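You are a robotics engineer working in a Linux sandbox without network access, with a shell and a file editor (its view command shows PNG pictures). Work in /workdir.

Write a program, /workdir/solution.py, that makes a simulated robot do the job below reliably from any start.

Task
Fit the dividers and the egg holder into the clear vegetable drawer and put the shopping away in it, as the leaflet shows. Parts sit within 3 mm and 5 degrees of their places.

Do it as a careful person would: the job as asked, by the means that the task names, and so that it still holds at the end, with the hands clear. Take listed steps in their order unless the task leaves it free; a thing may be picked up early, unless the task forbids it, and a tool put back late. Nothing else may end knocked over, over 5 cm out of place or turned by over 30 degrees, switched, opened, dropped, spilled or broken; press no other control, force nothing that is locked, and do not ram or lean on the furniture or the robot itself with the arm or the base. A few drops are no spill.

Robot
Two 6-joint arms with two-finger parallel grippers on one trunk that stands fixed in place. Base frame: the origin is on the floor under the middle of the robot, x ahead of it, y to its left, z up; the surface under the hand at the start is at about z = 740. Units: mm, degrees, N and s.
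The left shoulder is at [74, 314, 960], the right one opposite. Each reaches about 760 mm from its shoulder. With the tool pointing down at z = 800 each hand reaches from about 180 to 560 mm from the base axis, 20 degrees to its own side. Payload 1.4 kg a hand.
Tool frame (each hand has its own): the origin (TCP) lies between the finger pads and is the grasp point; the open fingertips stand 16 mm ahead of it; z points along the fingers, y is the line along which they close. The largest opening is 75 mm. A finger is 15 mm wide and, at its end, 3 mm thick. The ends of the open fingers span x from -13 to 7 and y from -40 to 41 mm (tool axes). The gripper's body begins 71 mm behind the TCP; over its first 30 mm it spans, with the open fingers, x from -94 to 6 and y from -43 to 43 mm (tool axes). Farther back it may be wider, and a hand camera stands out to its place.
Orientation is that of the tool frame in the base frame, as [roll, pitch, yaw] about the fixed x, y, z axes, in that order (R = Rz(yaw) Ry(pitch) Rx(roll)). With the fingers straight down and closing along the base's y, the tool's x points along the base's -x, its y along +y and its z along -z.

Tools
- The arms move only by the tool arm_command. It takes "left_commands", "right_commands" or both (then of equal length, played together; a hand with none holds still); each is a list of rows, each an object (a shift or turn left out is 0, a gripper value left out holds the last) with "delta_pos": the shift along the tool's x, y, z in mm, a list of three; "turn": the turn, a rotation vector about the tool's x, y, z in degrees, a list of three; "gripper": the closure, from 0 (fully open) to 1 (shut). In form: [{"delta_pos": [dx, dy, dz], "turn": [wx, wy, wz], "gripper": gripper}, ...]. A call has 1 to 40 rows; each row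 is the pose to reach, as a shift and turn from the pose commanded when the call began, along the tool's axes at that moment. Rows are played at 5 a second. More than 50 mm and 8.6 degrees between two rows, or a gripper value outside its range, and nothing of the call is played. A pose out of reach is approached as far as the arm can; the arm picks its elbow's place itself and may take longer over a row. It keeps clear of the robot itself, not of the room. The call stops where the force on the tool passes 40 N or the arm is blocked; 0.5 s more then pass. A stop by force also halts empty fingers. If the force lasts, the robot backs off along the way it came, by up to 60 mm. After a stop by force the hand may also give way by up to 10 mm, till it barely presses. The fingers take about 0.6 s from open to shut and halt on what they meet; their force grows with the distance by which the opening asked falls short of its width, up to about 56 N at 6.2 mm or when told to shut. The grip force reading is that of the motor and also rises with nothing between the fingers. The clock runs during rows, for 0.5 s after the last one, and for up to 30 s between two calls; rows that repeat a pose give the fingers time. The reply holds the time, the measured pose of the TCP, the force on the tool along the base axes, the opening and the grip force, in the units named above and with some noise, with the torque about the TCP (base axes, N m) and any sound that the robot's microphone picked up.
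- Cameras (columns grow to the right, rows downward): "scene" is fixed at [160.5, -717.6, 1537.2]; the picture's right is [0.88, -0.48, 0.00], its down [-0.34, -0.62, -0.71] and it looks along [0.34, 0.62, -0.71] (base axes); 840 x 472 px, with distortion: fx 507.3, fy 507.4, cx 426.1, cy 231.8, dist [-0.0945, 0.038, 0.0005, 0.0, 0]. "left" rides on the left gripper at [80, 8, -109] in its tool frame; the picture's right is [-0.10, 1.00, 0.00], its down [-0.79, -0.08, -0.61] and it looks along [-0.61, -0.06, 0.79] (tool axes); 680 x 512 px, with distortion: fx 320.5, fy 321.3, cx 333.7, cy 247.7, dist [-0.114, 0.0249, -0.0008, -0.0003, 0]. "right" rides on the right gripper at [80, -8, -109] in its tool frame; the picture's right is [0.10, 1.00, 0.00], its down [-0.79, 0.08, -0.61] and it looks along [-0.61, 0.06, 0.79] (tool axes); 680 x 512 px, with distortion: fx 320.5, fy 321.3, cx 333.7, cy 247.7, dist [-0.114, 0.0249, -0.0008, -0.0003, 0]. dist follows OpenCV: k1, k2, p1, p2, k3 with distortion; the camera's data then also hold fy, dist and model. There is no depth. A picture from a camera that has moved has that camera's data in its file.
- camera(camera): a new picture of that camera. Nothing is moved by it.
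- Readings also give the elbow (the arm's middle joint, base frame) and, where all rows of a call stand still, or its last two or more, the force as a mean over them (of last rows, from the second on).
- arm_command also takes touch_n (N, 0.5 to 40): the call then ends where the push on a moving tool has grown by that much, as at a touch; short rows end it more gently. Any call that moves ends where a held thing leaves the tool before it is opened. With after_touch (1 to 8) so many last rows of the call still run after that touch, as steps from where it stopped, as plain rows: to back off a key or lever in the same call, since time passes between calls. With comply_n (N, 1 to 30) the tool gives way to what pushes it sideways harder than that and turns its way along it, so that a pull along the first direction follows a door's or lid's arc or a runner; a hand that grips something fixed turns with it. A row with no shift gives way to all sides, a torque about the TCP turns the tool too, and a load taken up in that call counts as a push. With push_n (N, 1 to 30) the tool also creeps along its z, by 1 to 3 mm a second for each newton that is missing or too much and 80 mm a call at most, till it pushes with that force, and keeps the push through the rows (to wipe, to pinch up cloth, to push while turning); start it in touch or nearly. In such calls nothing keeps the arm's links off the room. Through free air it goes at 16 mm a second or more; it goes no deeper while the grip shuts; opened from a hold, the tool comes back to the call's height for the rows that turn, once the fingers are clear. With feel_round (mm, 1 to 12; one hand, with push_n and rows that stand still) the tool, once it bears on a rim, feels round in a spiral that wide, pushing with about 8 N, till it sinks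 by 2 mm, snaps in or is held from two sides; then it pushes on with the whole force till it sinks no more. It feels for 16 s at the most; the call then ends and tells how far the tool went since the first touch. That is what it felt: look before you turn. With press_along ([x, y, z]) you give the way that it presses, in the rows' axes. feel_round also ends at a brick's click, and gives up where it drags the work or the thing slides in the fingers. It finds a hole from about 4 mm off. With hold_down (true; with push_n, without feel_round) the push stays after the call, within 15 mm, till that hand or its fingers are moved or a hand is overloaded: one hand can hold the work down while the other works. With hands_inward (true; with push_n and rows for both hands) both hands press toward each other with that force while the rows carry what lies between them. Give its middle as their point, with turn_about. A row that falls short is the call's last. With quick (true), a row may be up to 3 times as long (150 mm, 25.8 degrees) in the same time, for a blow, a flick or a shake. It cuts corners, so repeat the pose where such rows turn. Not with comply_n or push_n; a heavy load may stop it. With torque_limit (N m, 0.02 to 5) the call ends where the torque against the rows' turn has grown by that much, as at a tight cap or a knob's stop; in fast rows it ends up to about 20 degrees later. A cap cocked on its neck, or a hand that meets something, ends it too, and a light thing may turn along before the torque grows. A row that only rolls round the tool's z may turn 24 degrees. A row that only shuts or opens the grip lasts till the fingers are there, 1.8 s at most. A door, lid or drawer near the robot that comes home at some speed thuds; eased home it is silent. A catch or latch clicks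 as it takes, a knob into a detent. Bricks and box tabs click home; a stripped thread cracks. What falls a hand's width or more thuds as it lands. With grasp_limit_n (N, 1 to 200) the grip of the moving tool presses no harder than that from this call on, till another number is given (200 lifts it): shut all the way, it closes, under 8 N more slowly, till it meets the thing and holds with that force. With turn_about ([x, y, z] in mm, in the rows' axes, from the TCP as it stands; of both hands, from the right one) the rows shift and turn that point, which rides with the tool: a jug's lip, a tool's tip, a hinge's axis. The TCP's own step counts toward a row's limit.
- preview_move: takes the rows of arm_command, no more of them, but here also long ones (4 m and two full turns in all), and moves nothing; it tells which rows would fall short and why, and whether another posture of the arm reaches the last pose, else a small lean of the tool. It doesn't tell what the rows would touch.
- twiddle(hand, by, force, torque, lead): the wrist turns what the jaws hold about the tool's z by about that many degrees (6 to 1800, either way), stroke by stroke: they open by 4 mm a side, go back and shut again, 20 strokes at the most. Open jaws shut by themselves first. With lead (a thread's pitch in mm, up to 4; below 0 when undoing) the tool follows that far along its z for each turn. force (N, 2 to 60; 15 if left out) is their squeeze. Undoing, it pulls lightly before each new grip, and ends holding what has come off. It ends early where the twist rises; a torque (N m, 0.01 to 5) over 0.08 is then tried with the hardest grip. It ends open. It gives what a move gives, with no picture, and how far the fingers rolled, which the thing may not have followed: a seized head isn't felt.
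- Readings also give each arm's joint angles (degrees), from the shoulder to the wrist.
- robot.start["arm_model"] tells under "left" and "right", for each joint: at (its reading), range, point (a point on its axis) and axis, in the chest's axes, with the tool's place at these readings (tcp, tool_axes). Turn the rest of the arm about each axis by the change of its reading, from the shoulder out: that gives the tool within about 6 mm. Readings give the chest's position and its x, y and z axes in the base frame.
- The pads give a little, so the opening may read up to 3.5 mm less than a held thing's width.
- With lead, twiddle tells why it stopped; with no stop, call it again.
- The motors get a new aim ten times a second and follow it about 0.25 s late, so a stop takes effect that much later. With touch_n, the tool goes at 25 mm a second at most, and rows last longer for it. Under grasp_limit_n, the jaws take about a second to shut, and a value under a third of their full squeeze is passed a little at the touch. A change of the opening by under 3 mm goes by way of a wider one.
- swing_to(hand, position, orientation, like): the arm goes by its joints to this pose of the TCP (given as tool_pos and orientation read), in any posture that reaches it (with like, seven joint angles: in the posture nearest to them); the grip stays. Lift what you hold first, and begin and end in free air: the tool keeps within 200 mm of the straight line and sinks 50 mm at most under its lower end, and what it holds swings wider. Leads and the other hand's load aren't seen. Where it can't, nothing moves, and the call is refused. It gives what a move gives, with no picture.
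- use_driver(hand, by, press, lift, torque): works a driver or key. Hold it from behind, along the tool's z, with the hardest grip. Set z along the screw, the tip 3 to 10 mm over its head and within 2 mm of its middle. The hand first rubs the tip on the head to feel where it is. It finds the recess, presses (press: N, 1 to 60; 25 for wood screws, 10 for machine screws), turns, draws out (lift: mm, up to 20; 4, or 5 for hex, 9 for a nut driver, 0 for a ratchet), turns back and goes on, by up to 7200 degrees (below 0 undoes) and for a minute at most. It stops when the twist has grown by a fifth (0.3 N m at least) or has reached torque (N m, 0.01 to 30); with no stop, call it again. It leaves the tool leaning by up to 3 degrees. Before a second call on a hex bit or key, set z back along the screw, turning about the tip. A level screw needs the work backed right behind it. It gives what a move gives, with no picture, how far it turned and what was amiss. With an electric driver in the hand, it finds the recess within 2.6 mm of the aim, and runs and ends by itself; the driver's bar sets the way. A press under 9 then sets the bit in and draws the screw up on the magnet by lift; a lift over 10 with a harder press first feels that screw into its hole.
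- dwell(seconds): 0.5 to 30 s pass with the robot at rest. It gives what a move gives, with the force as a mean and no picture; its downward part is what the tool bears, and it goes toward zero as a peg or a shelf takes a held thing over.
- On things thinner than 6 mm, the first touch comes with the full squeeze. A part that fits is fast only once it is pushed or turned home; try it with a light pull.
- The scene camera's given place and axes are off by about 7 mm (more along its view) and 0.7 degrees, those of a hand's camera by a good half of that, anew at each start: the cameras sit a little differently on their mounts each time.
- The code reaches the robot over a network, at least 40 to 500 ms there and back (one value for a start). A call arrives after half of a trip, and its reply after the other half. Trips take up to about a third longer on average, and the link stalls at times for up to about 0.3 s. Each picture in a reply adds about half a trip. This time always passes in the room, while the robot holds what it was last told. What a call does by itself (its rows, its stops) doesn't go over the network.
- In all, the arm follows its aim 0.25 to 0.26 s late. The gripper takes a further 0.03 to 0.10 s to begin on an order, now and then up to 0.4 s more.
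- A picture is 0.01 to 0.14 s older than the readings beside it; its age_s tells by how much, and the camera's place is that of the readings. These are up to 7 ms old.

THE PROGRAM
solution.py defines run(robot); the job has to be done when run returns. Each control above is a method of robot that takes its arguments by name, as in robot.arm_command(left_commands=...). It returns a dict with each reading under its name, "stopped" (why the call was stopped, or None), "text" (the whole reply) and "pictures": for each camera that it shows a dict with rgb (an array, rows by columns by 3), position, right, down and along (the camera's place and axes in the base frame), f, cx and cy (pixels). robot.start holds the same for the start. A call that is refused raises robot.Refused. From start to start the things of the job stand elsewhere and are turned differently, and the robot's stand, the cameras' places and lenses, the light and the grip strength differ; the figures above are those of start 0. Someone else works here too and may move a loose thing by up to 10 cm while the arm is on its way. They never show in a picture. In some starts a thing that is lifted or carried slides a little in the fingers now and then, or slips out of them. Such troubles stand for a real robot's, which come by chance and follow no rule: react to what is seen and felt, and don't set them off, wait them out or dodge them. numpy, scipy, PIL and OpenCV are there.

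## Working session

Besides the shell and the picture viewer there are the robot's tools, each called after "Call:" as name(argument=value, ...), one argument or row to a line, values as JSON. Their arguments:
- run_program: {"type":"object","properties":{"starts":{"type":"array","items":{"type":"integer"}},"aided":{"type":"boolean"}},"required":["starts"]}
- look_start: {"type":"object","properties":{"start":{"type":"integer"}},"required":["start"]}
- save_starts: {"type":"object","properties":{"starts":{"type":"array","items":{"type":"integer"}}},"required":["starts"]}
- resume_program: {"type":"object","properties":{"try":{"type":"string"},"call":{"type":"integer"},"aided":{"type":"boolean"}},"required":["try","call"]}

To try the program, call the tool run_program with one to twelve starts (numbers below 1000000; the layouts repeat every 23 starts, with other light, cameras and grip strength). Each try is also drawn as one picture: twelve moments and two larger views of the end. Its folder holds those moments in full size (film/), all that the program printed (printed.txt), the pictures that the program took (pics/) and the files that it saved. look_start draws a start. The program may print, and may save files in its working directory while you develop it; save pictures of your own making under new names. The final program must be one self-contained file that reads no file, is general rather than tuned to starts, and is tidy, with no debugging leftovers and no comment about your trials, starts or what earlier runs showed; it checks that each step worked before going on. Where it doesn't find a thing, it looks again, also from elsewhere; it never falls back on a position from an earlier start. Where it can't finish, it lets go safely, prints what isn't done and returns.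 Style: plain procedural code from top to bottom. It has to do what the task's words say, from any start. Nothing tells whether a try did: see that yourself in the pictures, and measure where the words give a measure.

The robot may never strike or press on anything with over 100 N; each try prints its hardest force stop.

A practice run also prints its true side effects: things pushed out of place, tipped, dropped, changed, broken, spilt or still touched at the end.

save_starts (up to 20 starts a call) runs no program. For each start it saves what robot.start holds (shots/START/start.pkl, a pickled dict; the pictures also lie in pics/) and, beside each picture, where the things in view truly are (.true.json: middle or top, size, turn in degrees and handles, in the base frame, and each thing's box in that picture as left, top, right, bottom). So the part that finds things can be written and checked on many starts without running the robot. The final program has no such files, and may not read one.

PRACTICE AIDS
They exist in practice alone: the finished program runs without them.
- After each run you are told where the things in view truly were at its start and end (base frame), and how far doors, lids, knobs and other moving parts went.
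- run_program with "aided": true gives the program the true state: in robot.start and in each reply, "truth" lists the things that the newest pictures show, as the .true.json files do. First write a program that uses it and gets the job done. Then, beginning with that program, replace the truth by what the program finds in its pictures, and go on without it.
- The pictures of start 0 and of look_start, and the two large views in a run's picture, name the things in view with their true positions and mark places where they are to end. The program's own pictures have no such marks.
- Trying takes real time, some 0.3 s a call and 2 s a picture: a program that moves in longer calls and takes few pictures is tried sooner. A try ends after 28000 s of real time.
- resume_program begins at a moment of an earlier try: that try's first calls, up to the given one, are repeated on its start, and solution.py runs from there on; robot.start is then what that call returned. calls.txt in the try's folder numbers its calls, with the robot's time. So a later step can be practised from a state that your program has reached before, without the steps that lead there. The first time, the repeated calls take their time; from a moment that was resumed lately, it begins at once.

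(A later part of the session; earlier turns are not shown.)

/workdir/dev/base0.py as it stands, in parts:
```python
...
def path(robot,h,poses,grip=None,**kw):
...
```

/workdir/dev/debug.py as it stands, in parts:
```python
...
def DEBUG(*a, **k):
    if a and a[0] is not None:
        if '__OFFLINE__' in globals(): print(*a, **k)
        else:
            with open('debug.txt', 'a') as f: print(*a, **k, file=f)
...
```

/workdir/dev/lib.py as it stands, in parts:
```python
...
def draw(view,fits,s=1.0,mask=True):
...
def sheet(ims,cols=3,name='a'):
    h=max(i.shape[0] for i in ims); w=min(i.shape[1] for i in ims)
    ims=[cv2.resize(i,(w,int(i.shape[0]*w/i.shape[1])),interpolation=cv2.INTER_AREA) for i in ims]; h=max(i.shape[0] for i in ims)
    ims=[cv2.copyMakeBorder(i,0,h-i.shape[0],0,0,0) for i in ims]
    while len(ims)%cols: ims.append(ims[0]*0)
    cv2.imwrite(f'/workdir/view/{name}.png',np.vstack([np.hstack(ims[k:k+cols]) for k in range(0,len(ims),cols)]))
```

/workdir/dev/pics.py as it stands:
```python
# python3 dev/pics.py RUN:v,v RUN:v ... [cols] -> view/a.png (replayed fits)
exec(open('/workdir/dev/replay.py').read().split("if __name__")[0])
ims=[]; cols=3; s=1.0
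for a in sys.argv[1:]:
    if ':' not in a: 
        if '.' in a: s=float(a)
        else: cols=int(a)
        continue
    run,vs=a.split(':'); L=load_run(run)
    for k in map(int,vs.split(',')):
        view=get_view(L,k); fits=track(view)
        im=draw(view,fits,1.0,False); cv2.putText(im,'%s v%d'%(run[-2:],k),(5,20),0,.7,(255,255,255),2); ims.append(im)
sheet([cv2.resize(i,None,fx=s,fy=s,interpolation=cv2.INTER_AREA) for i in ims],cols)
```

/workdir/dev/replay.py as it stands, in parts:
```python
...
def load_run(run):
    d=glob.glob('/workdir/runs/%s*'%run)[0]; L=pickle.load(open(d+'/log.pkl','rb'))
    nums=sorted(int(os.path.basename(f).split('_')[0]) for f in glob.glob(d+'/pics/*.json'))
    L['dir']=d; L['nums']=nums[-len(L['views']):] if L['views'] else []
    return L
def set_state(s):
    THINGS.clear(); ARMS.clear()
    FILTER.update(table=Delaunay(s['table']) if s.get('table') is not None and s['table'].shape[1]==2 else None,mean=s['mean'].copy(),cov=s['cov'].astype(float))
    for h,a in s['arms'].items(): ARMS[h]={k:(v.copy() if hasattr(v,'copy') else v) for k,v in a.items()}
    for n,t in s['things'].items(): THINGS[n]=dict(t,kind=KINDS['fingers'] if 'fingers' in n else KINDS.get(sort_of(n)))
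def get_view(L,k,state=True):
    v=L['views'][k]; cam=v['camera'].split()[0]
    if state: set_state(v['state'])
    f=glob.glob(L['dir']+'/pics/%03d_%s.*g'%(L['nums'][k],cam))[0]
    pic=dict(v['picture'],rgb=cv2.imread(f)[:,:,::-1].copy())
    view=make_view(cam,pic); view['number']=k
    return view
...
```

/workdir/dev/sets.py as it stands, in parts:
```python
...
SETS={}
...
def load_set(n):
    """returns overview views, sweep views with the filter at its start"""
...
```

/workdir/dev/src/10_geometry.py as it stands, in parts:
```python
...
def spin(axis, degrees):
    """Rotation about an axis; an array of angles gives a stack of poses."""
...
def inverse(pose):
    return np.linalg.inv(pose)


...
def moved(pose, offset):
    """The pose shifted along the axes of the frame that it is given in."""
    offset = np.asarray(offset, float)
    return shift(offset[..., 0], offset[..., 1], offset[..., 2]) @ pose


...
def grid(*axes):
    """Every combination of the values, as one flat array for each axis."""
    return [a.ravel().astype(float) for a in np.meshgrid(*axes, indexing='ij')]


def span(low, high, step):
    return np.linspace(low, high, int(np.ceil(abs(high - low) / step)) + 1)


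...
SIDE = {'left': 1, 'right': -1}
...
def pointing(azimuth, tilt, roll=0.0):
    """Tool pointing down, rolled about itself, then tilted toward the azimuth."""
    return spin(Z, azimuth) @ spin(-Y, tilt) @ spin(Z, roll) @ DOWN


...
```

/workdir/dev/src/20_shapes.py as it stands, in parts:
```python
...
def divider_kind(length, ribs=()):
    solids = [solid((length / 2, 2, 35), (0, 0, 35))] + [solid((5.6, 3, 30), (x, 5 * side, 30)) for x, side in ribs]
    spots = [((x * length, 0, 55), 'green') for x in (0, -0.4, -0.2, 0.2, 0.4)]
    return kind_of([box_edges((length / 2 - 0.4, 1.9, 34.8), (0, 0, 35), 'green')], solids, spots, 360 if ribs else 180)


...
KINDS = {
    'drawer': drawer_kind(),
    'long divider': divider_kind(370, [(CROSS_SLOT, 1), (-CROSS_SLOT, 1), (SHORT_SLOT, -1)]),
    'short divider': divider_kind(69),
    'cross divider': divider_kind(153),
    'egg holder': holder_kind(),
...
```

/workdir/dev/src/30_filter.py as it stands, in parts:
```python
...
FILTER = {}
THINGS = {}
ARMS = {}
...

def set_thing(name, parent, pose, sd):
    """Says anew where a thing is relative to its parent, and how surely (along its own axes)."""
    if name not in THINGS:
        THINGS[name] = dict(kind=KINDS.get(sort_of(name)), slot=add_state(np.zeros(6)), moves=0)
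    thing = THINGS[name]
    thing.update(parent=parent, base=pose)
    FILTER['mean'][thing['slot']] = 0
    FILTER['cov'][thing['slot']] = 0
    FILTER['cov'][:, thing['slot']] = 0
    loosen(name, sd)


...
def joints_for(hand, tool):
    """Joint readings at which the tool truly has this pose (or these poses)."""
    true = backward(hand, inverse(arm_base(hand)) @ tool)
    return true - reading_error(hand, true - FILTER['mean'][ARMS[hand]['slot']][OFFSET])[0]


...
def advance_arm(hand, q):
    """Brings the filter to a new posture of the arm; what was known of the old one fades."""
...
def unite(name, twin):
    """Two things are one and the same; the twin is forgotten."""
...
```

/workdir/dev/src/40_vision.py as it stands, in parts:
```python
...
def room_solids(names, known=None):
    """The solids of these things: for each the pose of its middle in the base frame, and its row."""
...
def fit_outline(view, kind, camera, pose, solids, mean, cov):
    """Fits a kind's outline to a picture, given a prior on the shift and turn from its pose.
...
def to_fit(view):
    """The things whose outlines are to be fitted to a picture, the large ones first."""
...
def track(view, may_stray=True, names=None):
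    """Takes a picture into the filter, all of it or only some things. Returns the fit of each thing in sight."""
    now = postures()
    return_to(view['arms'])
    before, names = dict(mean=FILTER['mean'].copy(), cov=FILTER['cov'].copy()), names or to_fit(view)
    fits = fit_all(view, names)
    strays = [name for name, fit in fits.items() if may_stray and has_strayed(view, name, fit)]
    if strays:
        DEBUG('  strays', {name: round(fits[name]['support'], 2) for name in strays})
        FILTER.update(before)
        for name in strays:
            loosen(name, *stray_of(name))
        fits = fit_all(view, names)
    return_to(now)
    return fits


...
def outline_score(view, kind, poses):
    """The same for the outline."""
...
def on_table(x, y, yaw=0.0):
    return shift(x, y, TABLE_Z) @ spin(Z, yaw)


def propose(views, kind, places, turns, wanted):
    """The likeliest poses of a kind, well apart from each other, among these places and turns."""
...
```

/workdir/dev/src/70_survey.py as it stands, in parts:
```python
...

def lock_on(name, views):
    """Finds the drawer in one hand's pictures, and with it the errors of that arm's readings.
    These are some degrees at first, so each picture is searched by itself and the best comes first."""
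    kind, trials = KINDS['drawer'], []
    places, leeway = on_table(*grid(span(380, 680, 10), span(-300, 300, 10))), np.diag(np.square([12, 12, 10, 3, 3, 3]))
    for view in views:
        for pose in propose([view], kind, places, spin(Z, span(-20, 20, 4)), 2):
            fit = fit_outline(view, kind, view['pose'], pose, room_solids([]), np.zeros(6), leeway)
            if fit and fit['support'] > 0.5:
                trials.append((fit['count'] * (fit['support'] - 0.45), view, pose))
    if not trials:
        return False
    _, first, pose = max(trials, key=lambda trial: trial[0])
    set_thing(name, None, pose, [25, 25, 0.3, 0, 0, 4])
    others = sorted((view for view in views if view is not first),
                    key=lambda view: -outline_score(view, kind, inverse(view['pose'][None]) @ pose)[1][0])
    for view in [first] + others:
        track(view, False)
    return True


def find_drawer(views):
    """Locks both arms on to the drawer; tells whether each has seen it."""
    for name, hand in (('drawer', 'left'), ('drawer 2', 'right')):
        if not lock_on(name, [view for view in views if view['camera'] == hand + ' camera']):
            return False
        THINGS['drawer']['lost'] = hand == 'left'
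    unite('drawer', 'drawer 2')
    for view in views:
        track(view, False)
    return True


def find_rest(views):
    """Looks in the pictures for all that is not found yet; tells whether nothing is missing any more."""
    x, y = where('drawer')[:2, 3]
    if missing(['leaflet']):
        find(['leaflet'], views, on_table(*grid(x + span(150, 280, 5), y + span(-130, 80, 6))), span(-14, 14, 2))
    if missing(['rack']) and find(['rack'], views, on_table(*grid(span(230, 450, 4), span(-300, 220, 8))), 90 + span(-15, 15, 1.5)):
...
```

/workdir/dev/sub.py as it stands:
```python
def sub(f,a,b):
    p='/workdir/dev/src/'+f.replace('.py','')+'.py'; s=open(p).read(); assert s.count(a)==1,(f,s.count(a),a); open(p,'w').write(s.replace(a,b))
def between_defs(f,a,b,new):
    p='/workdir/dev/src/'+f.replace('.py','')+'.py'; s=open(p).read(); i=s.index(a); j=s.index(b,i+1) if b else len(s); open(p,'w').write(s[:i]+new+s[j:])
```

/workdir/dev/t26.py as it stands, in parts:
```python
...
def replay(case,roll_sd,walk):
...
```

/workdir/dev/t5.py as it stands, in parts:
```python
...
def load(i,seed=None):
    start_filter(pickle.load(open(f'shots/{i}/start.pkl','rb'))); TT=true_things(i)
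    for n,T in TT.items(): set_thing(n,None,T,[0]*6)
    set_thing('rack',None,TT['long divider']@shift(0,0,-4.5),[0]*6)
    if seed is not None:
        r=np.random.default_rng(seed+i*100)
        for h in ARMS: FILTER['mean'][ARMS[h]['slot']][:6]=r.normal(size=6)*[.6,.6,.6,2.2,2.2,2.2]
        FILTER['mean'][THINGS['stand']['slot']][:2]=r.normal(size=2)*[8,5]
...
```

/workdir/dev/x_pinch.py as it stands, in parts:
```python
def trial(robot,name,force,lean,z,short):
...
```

```bash
cd /workdir; cat dev/t13.py dev/sets.py; python3 dev/pics.py 025_start102:16,17,18,20 2 0.9
```

```text
exec(open('/workdir/dev/sets.py').read())
import io,contextlib,traceback
def compare(n):
    tr=true_things(n); pairs=[]
    A=where('drawer')@inverse(tr['drawer']) if 'drawer' in THINGS else np.eye(4)
    for nm,T in tr.items():
        c=[m for m in shaped_things() if sort_of(m)==sort_of(nm)]
        if c:
            m=min(c,key=lambda m:norm(where(m)[:3,3]-(A@T)[:3,3])); pairs.append((nm,T[:2,3],where(m)[:2,3]))
    P=np.array([p[1] for p in pairs]); Q=np.array([p[2] for p in pairs]); w=np.ones(len(P))
    for _ in range(4):
        p=P-np.average(P,0,w); q=Q-np.average(Q,0,w); a=np.arctan2((w*(p[:,0]*q[:,1]-p[:,1]*q[:,0])).sum(),(w*(p*q).sum(1)).sum())
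        r=norm(p@np.array([[np.cos(a),np.sin(a)],[-np.sin(a),np.cos(a)]])-q); w=1/(1+(r/3)**2)
    want=['drawer','leaflet','rack','egg holder','carton']+[m for s in SHOPPING for m in all_named(s)]
    return 'shift %s turn %.1f median %.1f'%(np.round(Q.mean(0)-P.mean(0)),np.degrees(a),np.median(r)),{p[0]:round(x,1) for p,x in zip(pairs,r.tolist()) if x>3},'MISSING',[m for m in want if m not in shaped_things()]
if __name__=='__main__':
  ns=sorted(SETS) if sys.argv[1]=='all' else sorted(SETS)[0::2] if sys.argv[1]=='even' else sorted(SETS)[1::2] if sys.argv[1]=='odd' else list(map(int,sys.argv[1].split(',')))
  for n in ns:
    o,v=load_set(n); t=time.process_time(); buf=io.StringIO()
    with contextlib.redirect_stdout(buf):
        try: find_drawer(v); find_rest(v)
        except Exception: print(traceback.format_exc())
    open('/tmp/sv_%d.txt'%n,'w').write(buf.getvalue())
    print(n,'%.0fs'%(time.process_time()-t),*compare(n),'ERR' if 'Traceback' in buf.getvalue() else '',flush=True)
    pickle.dump((_state(),[(w['pose'],w['arms']) for w in v]),open('/workdir/dev/sv_%d.pkl'%n,'wb'))
exec(open('/workdir/dev/replay.py').read().split("if __name__")[0])
import json
SETS={}
for d in sorted(glob.glob('/workdir/runs/01[678]_start*')):
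    SETS[int(d.split('start')[1])]=d
def load_set(n):
    """returns overview views, sweep views with the filter at its start"""
    d=SETS[n]
    if os.path.exists(d+'/log.pkl'):
        L=load_run(os.path.basename(d)+'$'*0) if len(glob.glob(d+'*'))==1 else None
    else: L=None
    js=sorted(glob.glob(d+'/pics/*.json'))
    if os.path.exists(d+'/log.pkl'):
        L=pickle.load(open(d+'/log.pkl','rb')); L['dir']=d
        nums=sorted(int(os.path.basename(f).split('_')[0]) for f in js); L['nums']=nums[-len(L['views']):]
        set_state(L['views'][0]['state'])
        for t in THINGS.values(): t.pop('wood',None)
        views=[]
        for k in range(17):
            for h,a in L['views'][k]['state']['arms'].items(): ARMS[h].update(joints=a['joints'].copy(),aim=a['aim'].copy(),opening=a['opening'])
            views.append(get_view(L,k,False))
    else:
        start=pickle.load(open('/workdir/shots/%d/start.pkl'%n,'rb')); start_filter(start)
        parks={h:joints_for(h,moved(pointing(70.0*SIDE[h],15.0),(150,560*SIDE[h],1020))) for h in ARMS}
        js=[f for f in js if not os.path.basename(f).startswith('000')][:17]; views=[]
        for f in js:
            cam=os.path.basename(f).split('_')[1].split('.')[0]
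            pic=json.load(open(f)); pic['rgb']=cv2.imread(f.replace('.json','.png'))[:,:,::-1].copy()
            for h in ARMS: ARMS[h].update(joints=parks[h],aim=forward(h,parks[h]))
            if cam in ARMS: ARMS[cam]['aim']=picture_pose(pic)@inverse(THINGS[cam+' camera']['base'])
            views.append(make_view(cam,pic)); views[-1]['number']=len(views)-1
    for h in ARMS: advance_arm(h,joints_for(h,moved(pointing(70.0*SIDE[h],15.0),(150,560*SIDE[h],1020))))
    return views[:1],views[1:]
  strays {'cross divider 2': np.float64(0.07)}
```

View /workdir/view/a.png

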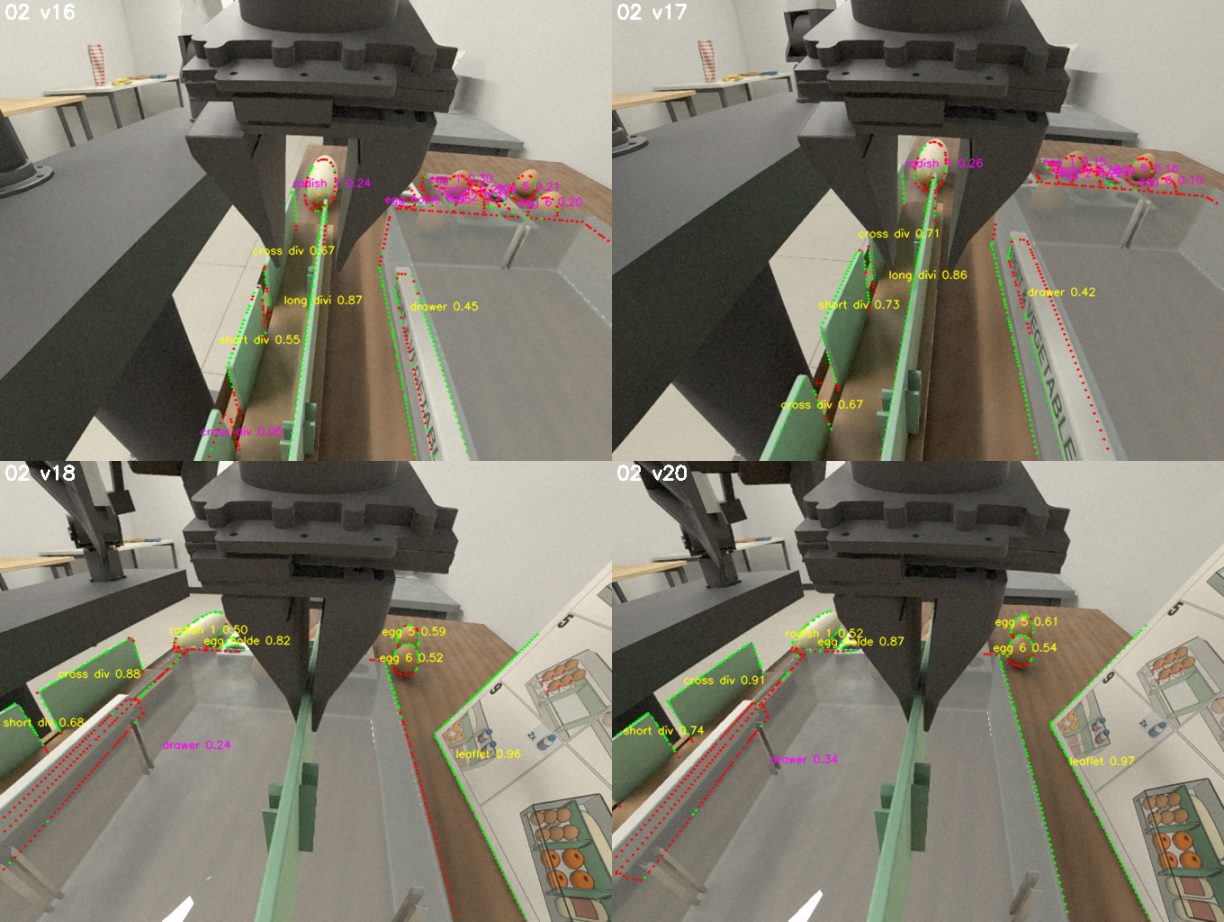

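```bash
cd /workdir; cat > /tmp/e.py <<'EOF'
exec(open('/workdir/dev/sub.py').read())
sub('20_shapes',"(length / 2 - 0.4, 1.9, 34.8)","(length / 2 - 0.4, 1.9, 34.4)")
EOF
python3 /tmp/e.py
cat > dev/sets2.py <<'EOF'
exec(open('/workdir/dev/replay.py').read().split("if __name__")[0])
SETS2={int(d.split('start')[1]):d for d in sorted(glob.glob('/workdir/runs/0[23]*_start*')) if os.path.exists(d+'/log.pkl') and int(d.split('/')[-1][:3])>=23}
def load_sweep(n):
    L=load_run(os.path.basename(SETS2[n])) if len(glob.glob(SETS2[n]+'*'))==1 else None
    if L is None:
        d=SETS2[n]; L=pickle.load(open(d+'/log.pkl','rb')); L['dir']=d
        L['nums']=sorted(int(os.path.basename(f).split('_')[0]) for f in glob.glob(d+'/pics/*.json'))[-len(L['views']):]
    set_state(L['views'][0]['state'])
    for t in THINGS.values(): t.pop('wood',None)
    views=[]
    for k in range(16):
        if 'drawer' in L['views'][k]['state']['things']: break
        for h,a in L['views'][k]['state']['arms'].items(): ARMS[h].update(joints=a['joints'].copy(),aim=a['aim'].copy(),opening=a['opening'])
        views.append(get_view(L,k,False))
    for h in ARMS: advance_arm(h,joints_for(h,moved(pointing(70.0*SIDE[h],15.0),(150,560*SIDE[h],1020))))
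    return views,L
EOF
cat > /tmp/t.py <<'EOF'
exec(open('/workdir/dev/sets2.py').read())
v,L=load_sweep(102)
_track=track
def track(view,*a,**k):
    f=_track(view,*a,**k); print(view['number'],{n:(round(x['support'],2),round(x['surprise'],1),x['count']) for n,x in f.items()}, FILTER['mean'][ARMS['right']['slot']][:6]); return f
find_drawer(v)
sheet([draw(w,_track(w,False),1,False) for w in v[8:]],4)
EOF
python3 /tmp/t.py; python3 - <<'EOF'
import cv2; i=cv2.imread('/workdir/view/a.png'); cv2.imwrite('/workdir/view/a.png',cv2.resize(i,None,fx=.7,fy=.7,interpolation=cv2.INTER_AREA))
EOF
```

```text
4 {'left fingers': (np.float64(0.93), np.float64(0.5), 85), 'drawer': (np.float64(0.84), np.float64(0.6), 234)} [0. 0. 0. 0. 0. 0.]
2 {'left fingers': (np.float64(0.95), np.float64(0.3), 87), 'drawer': (np.float64(0.75), np.float64(1.0), 232)} [0. 0. 0. 0. 0. 0.]
3 {'left fingers': (np.float64(0.94), np.float64(0.3), 87), 'drawer': (np.float64(0.84), np.float64(1.5), 140)} [0. 0. 0. 0. 0. 0.]
1 {'left fingers': (np.float64(0.86), np.float64(0.2), 86), 'drawer': (np.float64(0.81), np.float64(2.2), 122)} [0. 0. 0. 0. 0. 0.]
6 {'left fingers': (np.float64(0.87), np.float64(0.4), 86), 'drawer': (np.float64(0.87), np.float64(0.4), 59)} [0. 0. 0. 0. 0. 0.]
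5 {'left fingers': (np.float64(0.98), np.float64(0.2), 87), 'drawer': (np.float64(0.94), np.float64(1.1), 34)} [0. 0. 0. 0. 0. 0.]
0 {'left fingers': (np.float64(0.84), np.float64(0.7), 87)} [0. 0. 0. 0. 0. 0.]
7 {'left fingers': (np.float64(0.98), np.float64(0.2), 86)} [0. 0. 0. 0. 0. 0.]
11 {'right fingers': (np.float64(0.93), np.float64(1.5), 87), 'drawer 2': (np.float64(0.71), np.float64(2.1), 156)} [-0.11 -0.69 -0.45  0.88  2.09  0.13]
10 {'right fingers': (np.float64(0.93), np.float64(0.7), 82), 'drawer 2': (np.float64(0.44), np.float64(2.8), 279)} [-0.22 -0.91 -0.39  1.54  1.33 -0.45]
9 {'right fingers': (np.float64(0.93), np.float64(0.5), 82), 'drawer 2': (np.float64(0.61), np.float64(5.9), 242)} [-0.22 -0.91 -0.39  1.52  1.34 -0.43]
12 {'right fingers': (np.float64(0.88), np.float64(0.5), 83), 'drawer 2': (np.float64(0.56), np.float64(4.9), 187)} [-0.32 -0.55 -0.72  1.05  2.33  0.3 ]
14 {'right fingers': (np.float64(0.92), np.float64(0.5), 82), 'drawer 2': (np.float64(0.45), np.float64(4.0), 165)} [-0.37 -0.44 -1.03  1.3   1.86  1.17]
8 {'right fingers': (np.float64(0.86), np.float64(0.2), 82), 'drawer 2': (np.float64(0.63), np.float64(0.8), 94)} [-0.35 -0.53 -0.95  1.27  1.83  1.21]
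13 {'right fingers': (np.float64(0.95), np.float64(0.3), 82), 'drawer 2': (np.float64(0.84), np.float64(0.6), 79)} [-0.34 -0.56 -0.97  1.3   1.82  1.2 ]
15 {'right fingers': (np.float64(0.93), np.float64(0.5), 83), 'drawer 2': (np.float64(0.92), np.float64(1.6), 22)} [-0.37 -0.54 -1.1   1.44  1.83  1.14]
0 {'left fingers': (np.float64(0.84), np.float64(0.6), 86)} [ 0.47 -0.6  -1.11  1.48  1.82  1.12]
1 {'left fingers': (np.float64(0.85), np.float64(0.4), 86), 'drawer': (np.float64(0.81), np.float64(1.2), 115)} [ 0.45 -0.58 -1.07  1.44  1.82  1.12]
2 {'left fingers': (np.float64(0.95), np.float64(0.3), 86), 'drawer': (np.float64(0.76), np.float64(0.8), 237)} [ 0.47 -0.59 -1.07  1.44  1.82  1.12]
3 {'left fingers': (np.float64(0.94), np.float64(0.5), 86), 'drawer': (np.float64(0.83), np.float64(1.6), 140)} [ 0.48 -0.59 -1.05  1.42  1.82  1.12]
4 {'left fingers': (np.float64(0.93), np.float64(0.4), 86), 'drawer': (np.float64(0.88), np.float64(0.7), 223)} [ 0.47 -0.58 -1.06  1.42  1.82  1.12]
5 {'left fingers': (np.float64(0.98), np.float64(0.2), 86), 'drawer': (np.float64(0.93), np.float64(1.1), 34)} [ 0.48 -0.58 -1.08  1.45  1.82  1.12]
6 {'left fingers': (np.float64(0.87), np.float64(0.4), 86), 'drawer': (np.float64(0.85), np.float64(0.3), 58)} [ 0.48 -0.59 -1.08  1.46  1.82  1.12]
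7 {'left fingers': (np.float64(0.98), np.float64(0.1), 86)} [ 0.48 -0.59 -1.08  1.46  1.82  1.12]
8 {'right fingers': (np.float64(0.86), np.float64(0.2), 83), 'drawer': (np.float64(0.64), np.float64(1.3), 95)} [ 0.61 -0.62 -1.09  1.45  1.81  1.12]
9 {'right fingers': (np.float64(0.93), np.float64(0.1), 83), 'drawer': (np.float64(0.57), np.float64(2.6), 242)} [ 0.65 -0.91 -0.96  1.43  1.89  1.2 ]
10 {'right fingers': (np.float64(0.93), np.float64(0.3), 83), 'drawer': (np.float64(0.51), np.float64(2.8), 283)} [ 0.79 -0.76 -1.04  1.35  1.91  1.25]
11 {'right fingers': (np.float64(0.94), np.float64(0.2), 82), 'drawer': (np.float64(0.9), np.float64(0.9), 142)} [ 0.79 -0.75 -1.06  1.39  1.91  1.25]
12 {'right fingers': (np.float64(0.87), np.float64(0.2), 82), 'drawer': (np.float64(0.58), np.float64(3.6), 190)} [ 0.81 -0.78 -1.07  1.35  1.93  1.28]
13 {'right fingers': (np.float64(0.95), np.float64(0.2), 83), 'drawer': (np.float64(0.84), np.float64(0.8), 79)} [ 0.82 -0.8  -1.04  1.35  1.93  1.29]
14 {'right fingers': (np.float64(0.92), np.float64(0.3), 83), 'drawer': (np.float64(0.48), np.float64(1.7), 162)} [ 0.82 -0.82 -1.06  1.39  1.93  1.31]
15 {'right fingers': (np.float64(0.93), np.float64(0.4), 83), 'drawer': (np.float64(0.93), np.float64(1.5), 22)} [ 0.81 -0.8  -1.13  1.47  1.93  1.28]
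```

View /workdir/view/a.png

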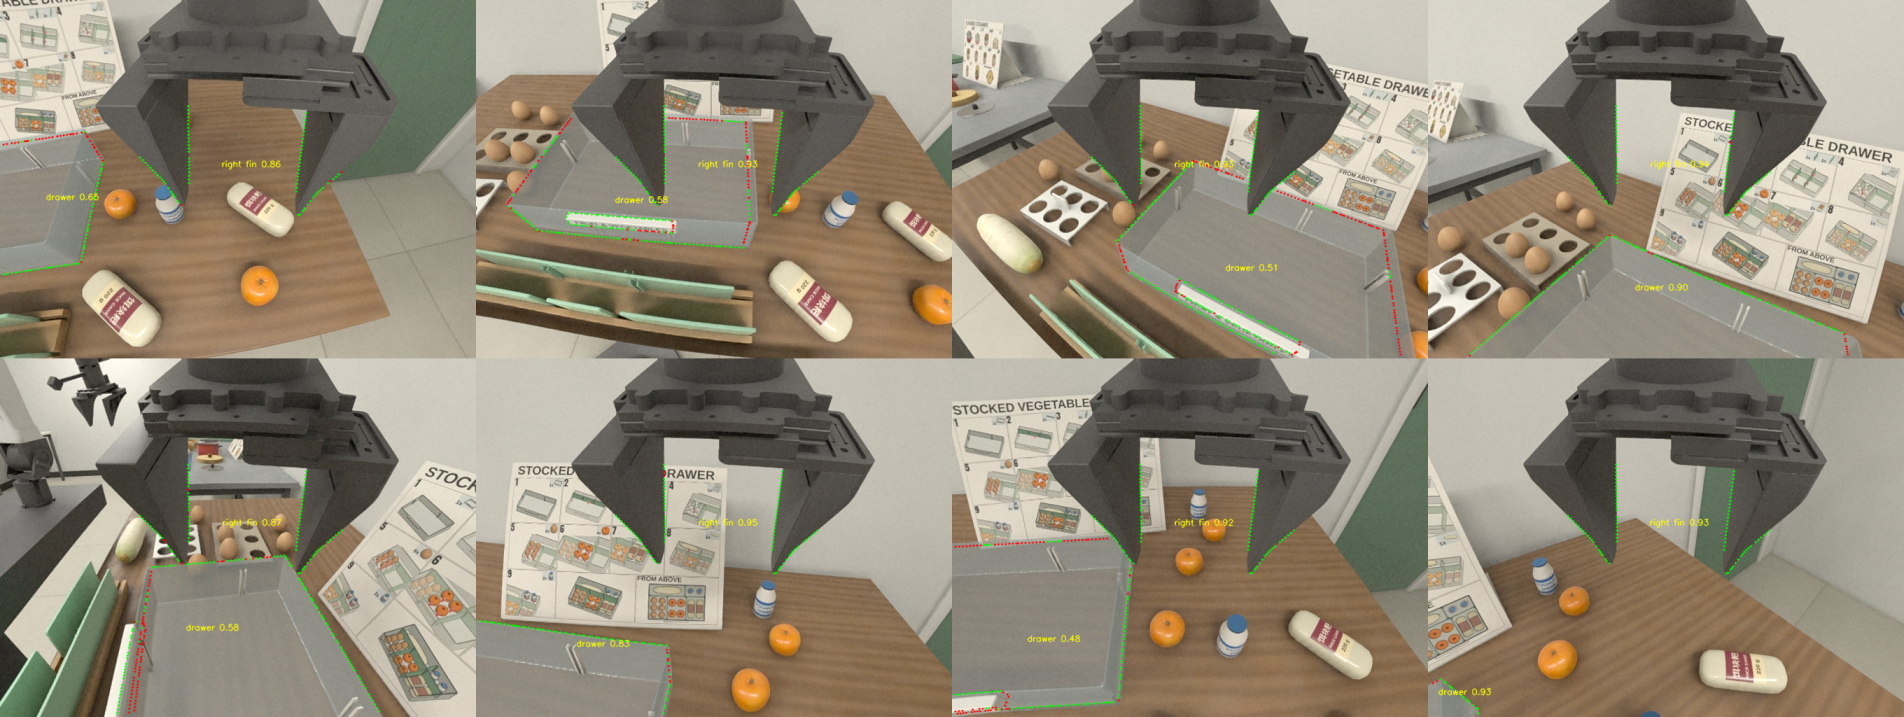

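```bash
cd /workdir; cat > /tmp/e.py <<'EOF'
exec(open('/workdir/dev/sub.py').read())
between_defs('70_survey','def lock_on(','def find_drawer(','''def snapshot():
    return dict(mean=FILTER['mean'].copy(), cov=FILTER['cov'].copy())


def sightings(views):
    """Where each picture by itself seems to show the drawer, the clearest first, as the picture and the pose."""
    kind, trials = KINDS['drawer'], []
    places, leeway = on_table(*grid(span(380, 680, 10), span(-300, 300, 10))), np.diag(np.square([12, 12, 10, 3, 3, 3]))
    for view in views:
        for pose in propose([view], kind, places, spin(Z, span(-20, 20, 4)), 2):
            fit = fit_outline(view, kind, view['pose'], pose, room_solids([]), np.zeros(6), leeway)
            if fit and fit['support'] > 0.5:
                trials.append((fit['count'] * (fit['support'] - 0.45), view, pose))
    return [trial[1:] for trial in sorted(trials, key=lambda trial: -trial[0])]


def lock_on(name, views):
    """Finds the drawer in one hand's pictures, and with it the errors of that arm's readings. These are
    some degrees at first, so several sightings are followed up and the one that all pictures bear out is kept."""
    set_thing(name, None, np.eye(4), np.zeros(6))
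    before, outcomes = snapshot(), []
    for first, pose in sightings(views)[:6]:
        FILTER.update(mean=before['mean'].copy(), cov=before['cov'].copy())
        set_thing(name, None, pose, [25, 25, 0.3, 0, 0, 4])
        others = sorted((view for view in views if view is not first),
                        key=lambda view: -outline_score(view, KINDS['drawer'], inverse(view['pose'][None]) @ pose)[1][0])
        for view in [first] + others:
            track(view, False)
        after = snapshot()
        fits = list(filter(None, (track(view, False).get(name) for view in views)))
        support = sum(fit['count'] * fit['support'] for fit in fits) / (sum(fit['count'] for fit in fits) + 20)
        outcomes.append((support, pose, after))
    DEBUG('  lock on', name, np.round([outcome[0] for outcome in outcomes], 2))
    support, pose, after = max(outcomes, key=lambda outcome: outcome[0], default=(0, np.eye(4), before))
    THINGS[name]['base'] = pose
    FILTER.update(after)
    return support > 0.62


''')
sub('70_survey',"""def find_drawer(views):
    \"\"\"Locks both arms on to the drawer; tells whether each has seen it.\"\"\"
    for name, hand in (('drawer', 'left'), ('drawer 2', 'right')):
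        if not lock_on(name, [view for view in views if view['camera'] == hand + ' camera']):
            return False
        THINGS['drawer']['lost'] = hand == 'left'
    unite('drawer', 'drawer 2')
""","""def find_drawer(views):
    \"\"\"Locks both arms on to the drawer; tells whether each has seen it.\"\"\"
    twins = {'left': 'drawer', 'right': 'drawer 2'}
    for name in twins.values():
        set_thing(name, None, np.eye(4), np.zeros(6))
        THINGS[name]['lost'] = True
    before = snapshot()
    for hand, name in twins.items():
        THINGS[name]['lost'] = False
        locked = lock_on(name, [view for view in views if view['camera'] == hand + ' camera'])
        THINGS[name]['lost'] = True
        if not locked:
            FILTER.update(before)
            return False
    THINGS['drawer']['lost'] = False
    unite('drawer', 'drawer 2')
""")
sub('70_survey',"""    set_thing(name, None, np.eye(4), np.zeros(6))
    before, outcomes = snapshot(), []
""","""    before, outcomes = snapshot(), []
""")
sub('70_survey',"""def snapshot():
    return dict(mean=FILTER['mean'].copy(), cov=FILTER['cov'].copy())


""","")
sub('30_filter',"""def set_thing(""","""def snapshot():
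    return dict(mean=FILTER['mean'].copy(), cov=FILTER['cov'].copy())


def set_thing(""")
sub('40_vision',"before, names = dict(mean=FILTER['mean'].copy(), cov=FILTER['cov'].copy()), names or to_fit(view)","before, names = snapshot(), names or to_fit(view)")
EOF
python3 /tmp/e.py
cat > dev/t27.py <<'EOF'
exec(open('/workdir/dev/sets2.py').read())
exec(open('/workdir/dev/sets.py').read().split('import json')[1].join(['import json','']))
import io,contextlib
todo=[('n',n) for n in sorted(SETS2)]+[('o',n) for n in sorted(SETS)]
if sys.argv[1] in '01': todo=todo[int(sys.argv[1])::2]
else: todo=[t for t in todo if str(t[1]) in sys.argv[1].split(',')]
for kind,n in todo:
    v=load_sweep(n)[0] if kind=='n' else load_set(n)[1]
    buf=io.StringIO(); t=time.process_time()
    with contextlib.redirect_stdout(buf): ok=find_drawer(v)
    s={}
    for h in ARMS:
        f=list(filter(None,(track(w,False).get('drawer') for w in v if w['camera'].startswith(h))))
        s[h]=sum(x['count']*x['support'] for x in f)/(sum(x['count'] for x in f)+20)
    print(n,ok,'%.0fs'%(time.process_time()-t),' '.join(buf.getvalue().replace('lock on drawer','').split()),'final %.2f %.2f'%(s['left'],s['right']),flush=True)
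EOF
(python3 dev/t27.py 0 > /tmp/a.txt 2>&1 & python3 dev/t27.py 1 > /tmp/b.txt 2>&1; wait); cat /tmp/a.txt /tmp/b.txt | sort -n
```

```text
0 True 12s [0.79 0.79 0.79 0.34 0.79] 2 [0.77 0.77 0.77 0.77 0.77 0.77] final 0.79 0.77
2 True 14s [0.79 0.8 0.8 0.8 0.8 0.79] 2 [0.82 0.82 0.82 0.82 0.82 0.82] final 0.79 0.82
3 True 14s [0.78 0.78 0.78 0.78 0.73 0.78] 2 [0.76 0.76 0.75 0.76 0.76 0.73] final 0.78 0.76
4 True 13s [0.74 0.75 0.74 0.74] 2 [0.72 0.72 0.72 0.72 0.72 0.4 ] final 0.75 0.72
5 True 12s [0.72 0.72 0.71 0.71 0.71 0.61] 2 [0.74 0.74 0.74 0.74] final 0.71 0.74
6 True 12s [0.75 0.75 0.74 0.75 0.76 0.75] 2 [0.78 0.78 0.78 0.71 0.77 0.78] final 0.76 0.78
7 True 11s [0.74 0.73 0.74 0.35] 2 [0.78 0.78 0.78 0.78 0.78 0.78] final 0.74 0.78
9 True 11s [0.76 0.76 0.75 0.76 0.76 0.76] 2 [0.77 0.77 0.77 0.77] final 0.76 0.77
24 True 13s [0.8 0.8 0.81 0.8 0.46 0.8 ] 2 [0.81 0.81 0.81 0.81 0.81 0.81] final 0.80 0.81
31 True 14s [0.82 0.82 0.82 0.82 0.81 0.82] 2 [0.8 0.8 0.79 0.8 0.8 0.61] final 0.82 0.80
33 True 14s [0.8 0.8 0.8 0.57 0.81 0.8 ] 2 [0.8 0.8 0.79 0.8 0.77 0.8 ] final 0.81 0.80
34 True 16s [0.83 0.66 0.83 0.83 0.83] 2 [0.81 0.81 0.63 0.81 0.8 0.75] final 0.83 0.81
35 True 16s [0.78 0.79 0.77 0.79 0.49 0.42] 2 [0.8 0.8 0.8 0.69 0.8 ] final 0.79 0.80
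36 True 12s [0.79 0.78 0.79 0.79 0.78 0.79] 2 [0.72 0.72 0.27] final 0.79 0.72
37 True 14s [0.81 0.81 0.81 0.81 0.81 0.81] 2 [0.77 0.77 0.71 0.77 0.76 0.77] final 0.81 0.77
38 True 13s [0.77 0.76 0.76 0.76 0.34 0.35] 2 [0.76 0.76 0.76 0.76 0.76 0.76] final 0.77 0.76
39 True 13s [0.77 0.77 0.29 0.76 0.76 0.77] 2 [0.73 0.73 0.73 0.73 0.73 0.21] final 0.77 0.73
40 True 11s [0.76 0.75 0.76 0.76 0.76 0.76] 2 [0.78 0.78 0.78 0.4 0.78 0.78] final 0.76 0.78
41 True 13s [0.76 0.72 0.76 0.76 0.73 0.76] 2 [0.76 0.75 0.75 0.76 0.75 0.75] final 0.76 0.76
42 True 14s [0.82 0.81 0.82 0.81 0.81 0.54] 2 [0.79 0.79 0.79 0.77 0.79 0.77] final 0.82 0.79
43 True 12s [0.69 0.69 0.69 0.69 0.69 0.69] 2 [0.76 0.76 0.76 0.76 0.76 0.76] final 0.69 0.76
44 True 12s [0.8 0.8 0.8 0.8 0.8 0.8] 2 [0.78 0.77 0.77 0.76 0.78 0.77] final 0.80 0.77
45 True 13s [0.73 0.74 0.73 0.73 0.73 0.73] 2 [0.72 0.72 0.72 0.72 0.72 0.72] final 0.73 0.72
69 True 13s [0.79 0.78 0.78 0.79 0.35 0.78] 2 [0.78 0.77 0.77 0.78 0.77 0.77] final 0.79 0.77
70 True 13s [0.8 0.8 0.8 0.8 0.73 0.6 ] 2 [0.82 0.82 0.82 0.61 0.82 0.82] final 0.80 0.82
71 True 12s [0.81 0.8 0.81 0.81 0.8 0.81] 2 [0.81 0.81 0.81 0.81 0.81 0.81] final 0.81 0.81
75 True 11s [0.78 0.78 0.78 0.78 0.78 0.63] 2 [0.81 0.81 0.81 0.81 0.81 0.81] final 0.78 0.81
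77 True 12s [0.83 0.83 0.82 0.8 0.79] 2 [0.79 0.79 0.79 0.79 0.79 0.79] final 0.83 0.79
82 True 11s [0.78 0.78 0.78 0.78 0.78] 2 [0.74 0.73 0.73 0.74] final 0.78 0.74
89 True 11s [0.71 0.71 0.71 0.71 0.71 0.71] 2 [0.7 0.7 0.7 0.7 0.7 0.71] final 0.71 0.70
91 True 13s [0.68 0.68 0.68 0.68 0.63 0.66] 2 [0.76 0.76 0.76 0.75 0.76 0.76] final 0.68 0.76
95 True 14s [0.73 0.73 0.73 0.56 0.39 0.34] 2 [0.75 0.75 0.75 0.75 0.75 0.75] final 0.73 0.75
96 True 13s [0.72 0.72 0.72 0.72 0.72] 2 [0.71 0.71 0.71 0.44 0.56 0.71] final 0.72 0.70
97 True 12s [0.73 0.73 0.73 0.73 0.73 0.73] 2 [0.74 0.74 0.74 0.74 0.72] final 0.74 0.74
98 True 11s [0.76 0.76 0.75 0.76 0.75 0.76] 2 [0.79 0.8 0.79 0.8 0.79 0.79] final 0.76 0.79
99 True 10s [0.73 0.75 0.73 0.73] 2 [0.78 0.78 0.78 0.78 0.78 0.78] final 0.74 0.78
100 True 12s [0.82 0.82 0.82 0.82 0.81 0.82] 2 [0.8 0.8 0.8 0.8 0.8 0.8] final 0.82 0.80
101 True 11s [0.76 0.76 0.76 0.76 0.76 0.44] 2 [0.76 0.76 0.26] final 0.76 0.76
102 True 13s [0.81 0.81 0.81 0.81 0.66 0.8 ] 2 [0.81 0.81 0.8 0.44 0.31] final 0.81 0.81
103 True 13s [0.78 0.83 0.84 0.45 0.74] 2 [0.81 0.82 0.82 0.7 0.81] final 0.84 0.81
104 True 15s [0.74 0.78 0.77 0.55 0.43 0.37] 2 [0.79 0.79 0.79 0.79 0.79 0.79] final 0.77 0.79
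105 True 11s [0.79 0.79 0.79 0.79 0.68 0.79] 2 [0.73 0.73 0.73] final 0.78 0.73
112 True 11s [0.75 0.75 0.75 0.75 0.75 0.75] 2 [0.73 0.72 0.74 0.74 0.73 0.73] final 0.75 0.73
114 True 12s [0.75 0.74 0.59 0.74 0.75 0.75] 2 [0.71 0.71 0.71 0.71] final 0.75 0.71
121 True 11s [0.77 0.77 0.77 0.77 0.77 0.77] 2 [0.79 0.71 0.79 0.79 0.16 0.79] final 0.77 0.79
135 True 11s [0.72 0.72 0.72 0.72 0.72 0.72] 2 [0.74 0.74 0.73 0.73 0.74 0.73] final 0.72 0.73
```

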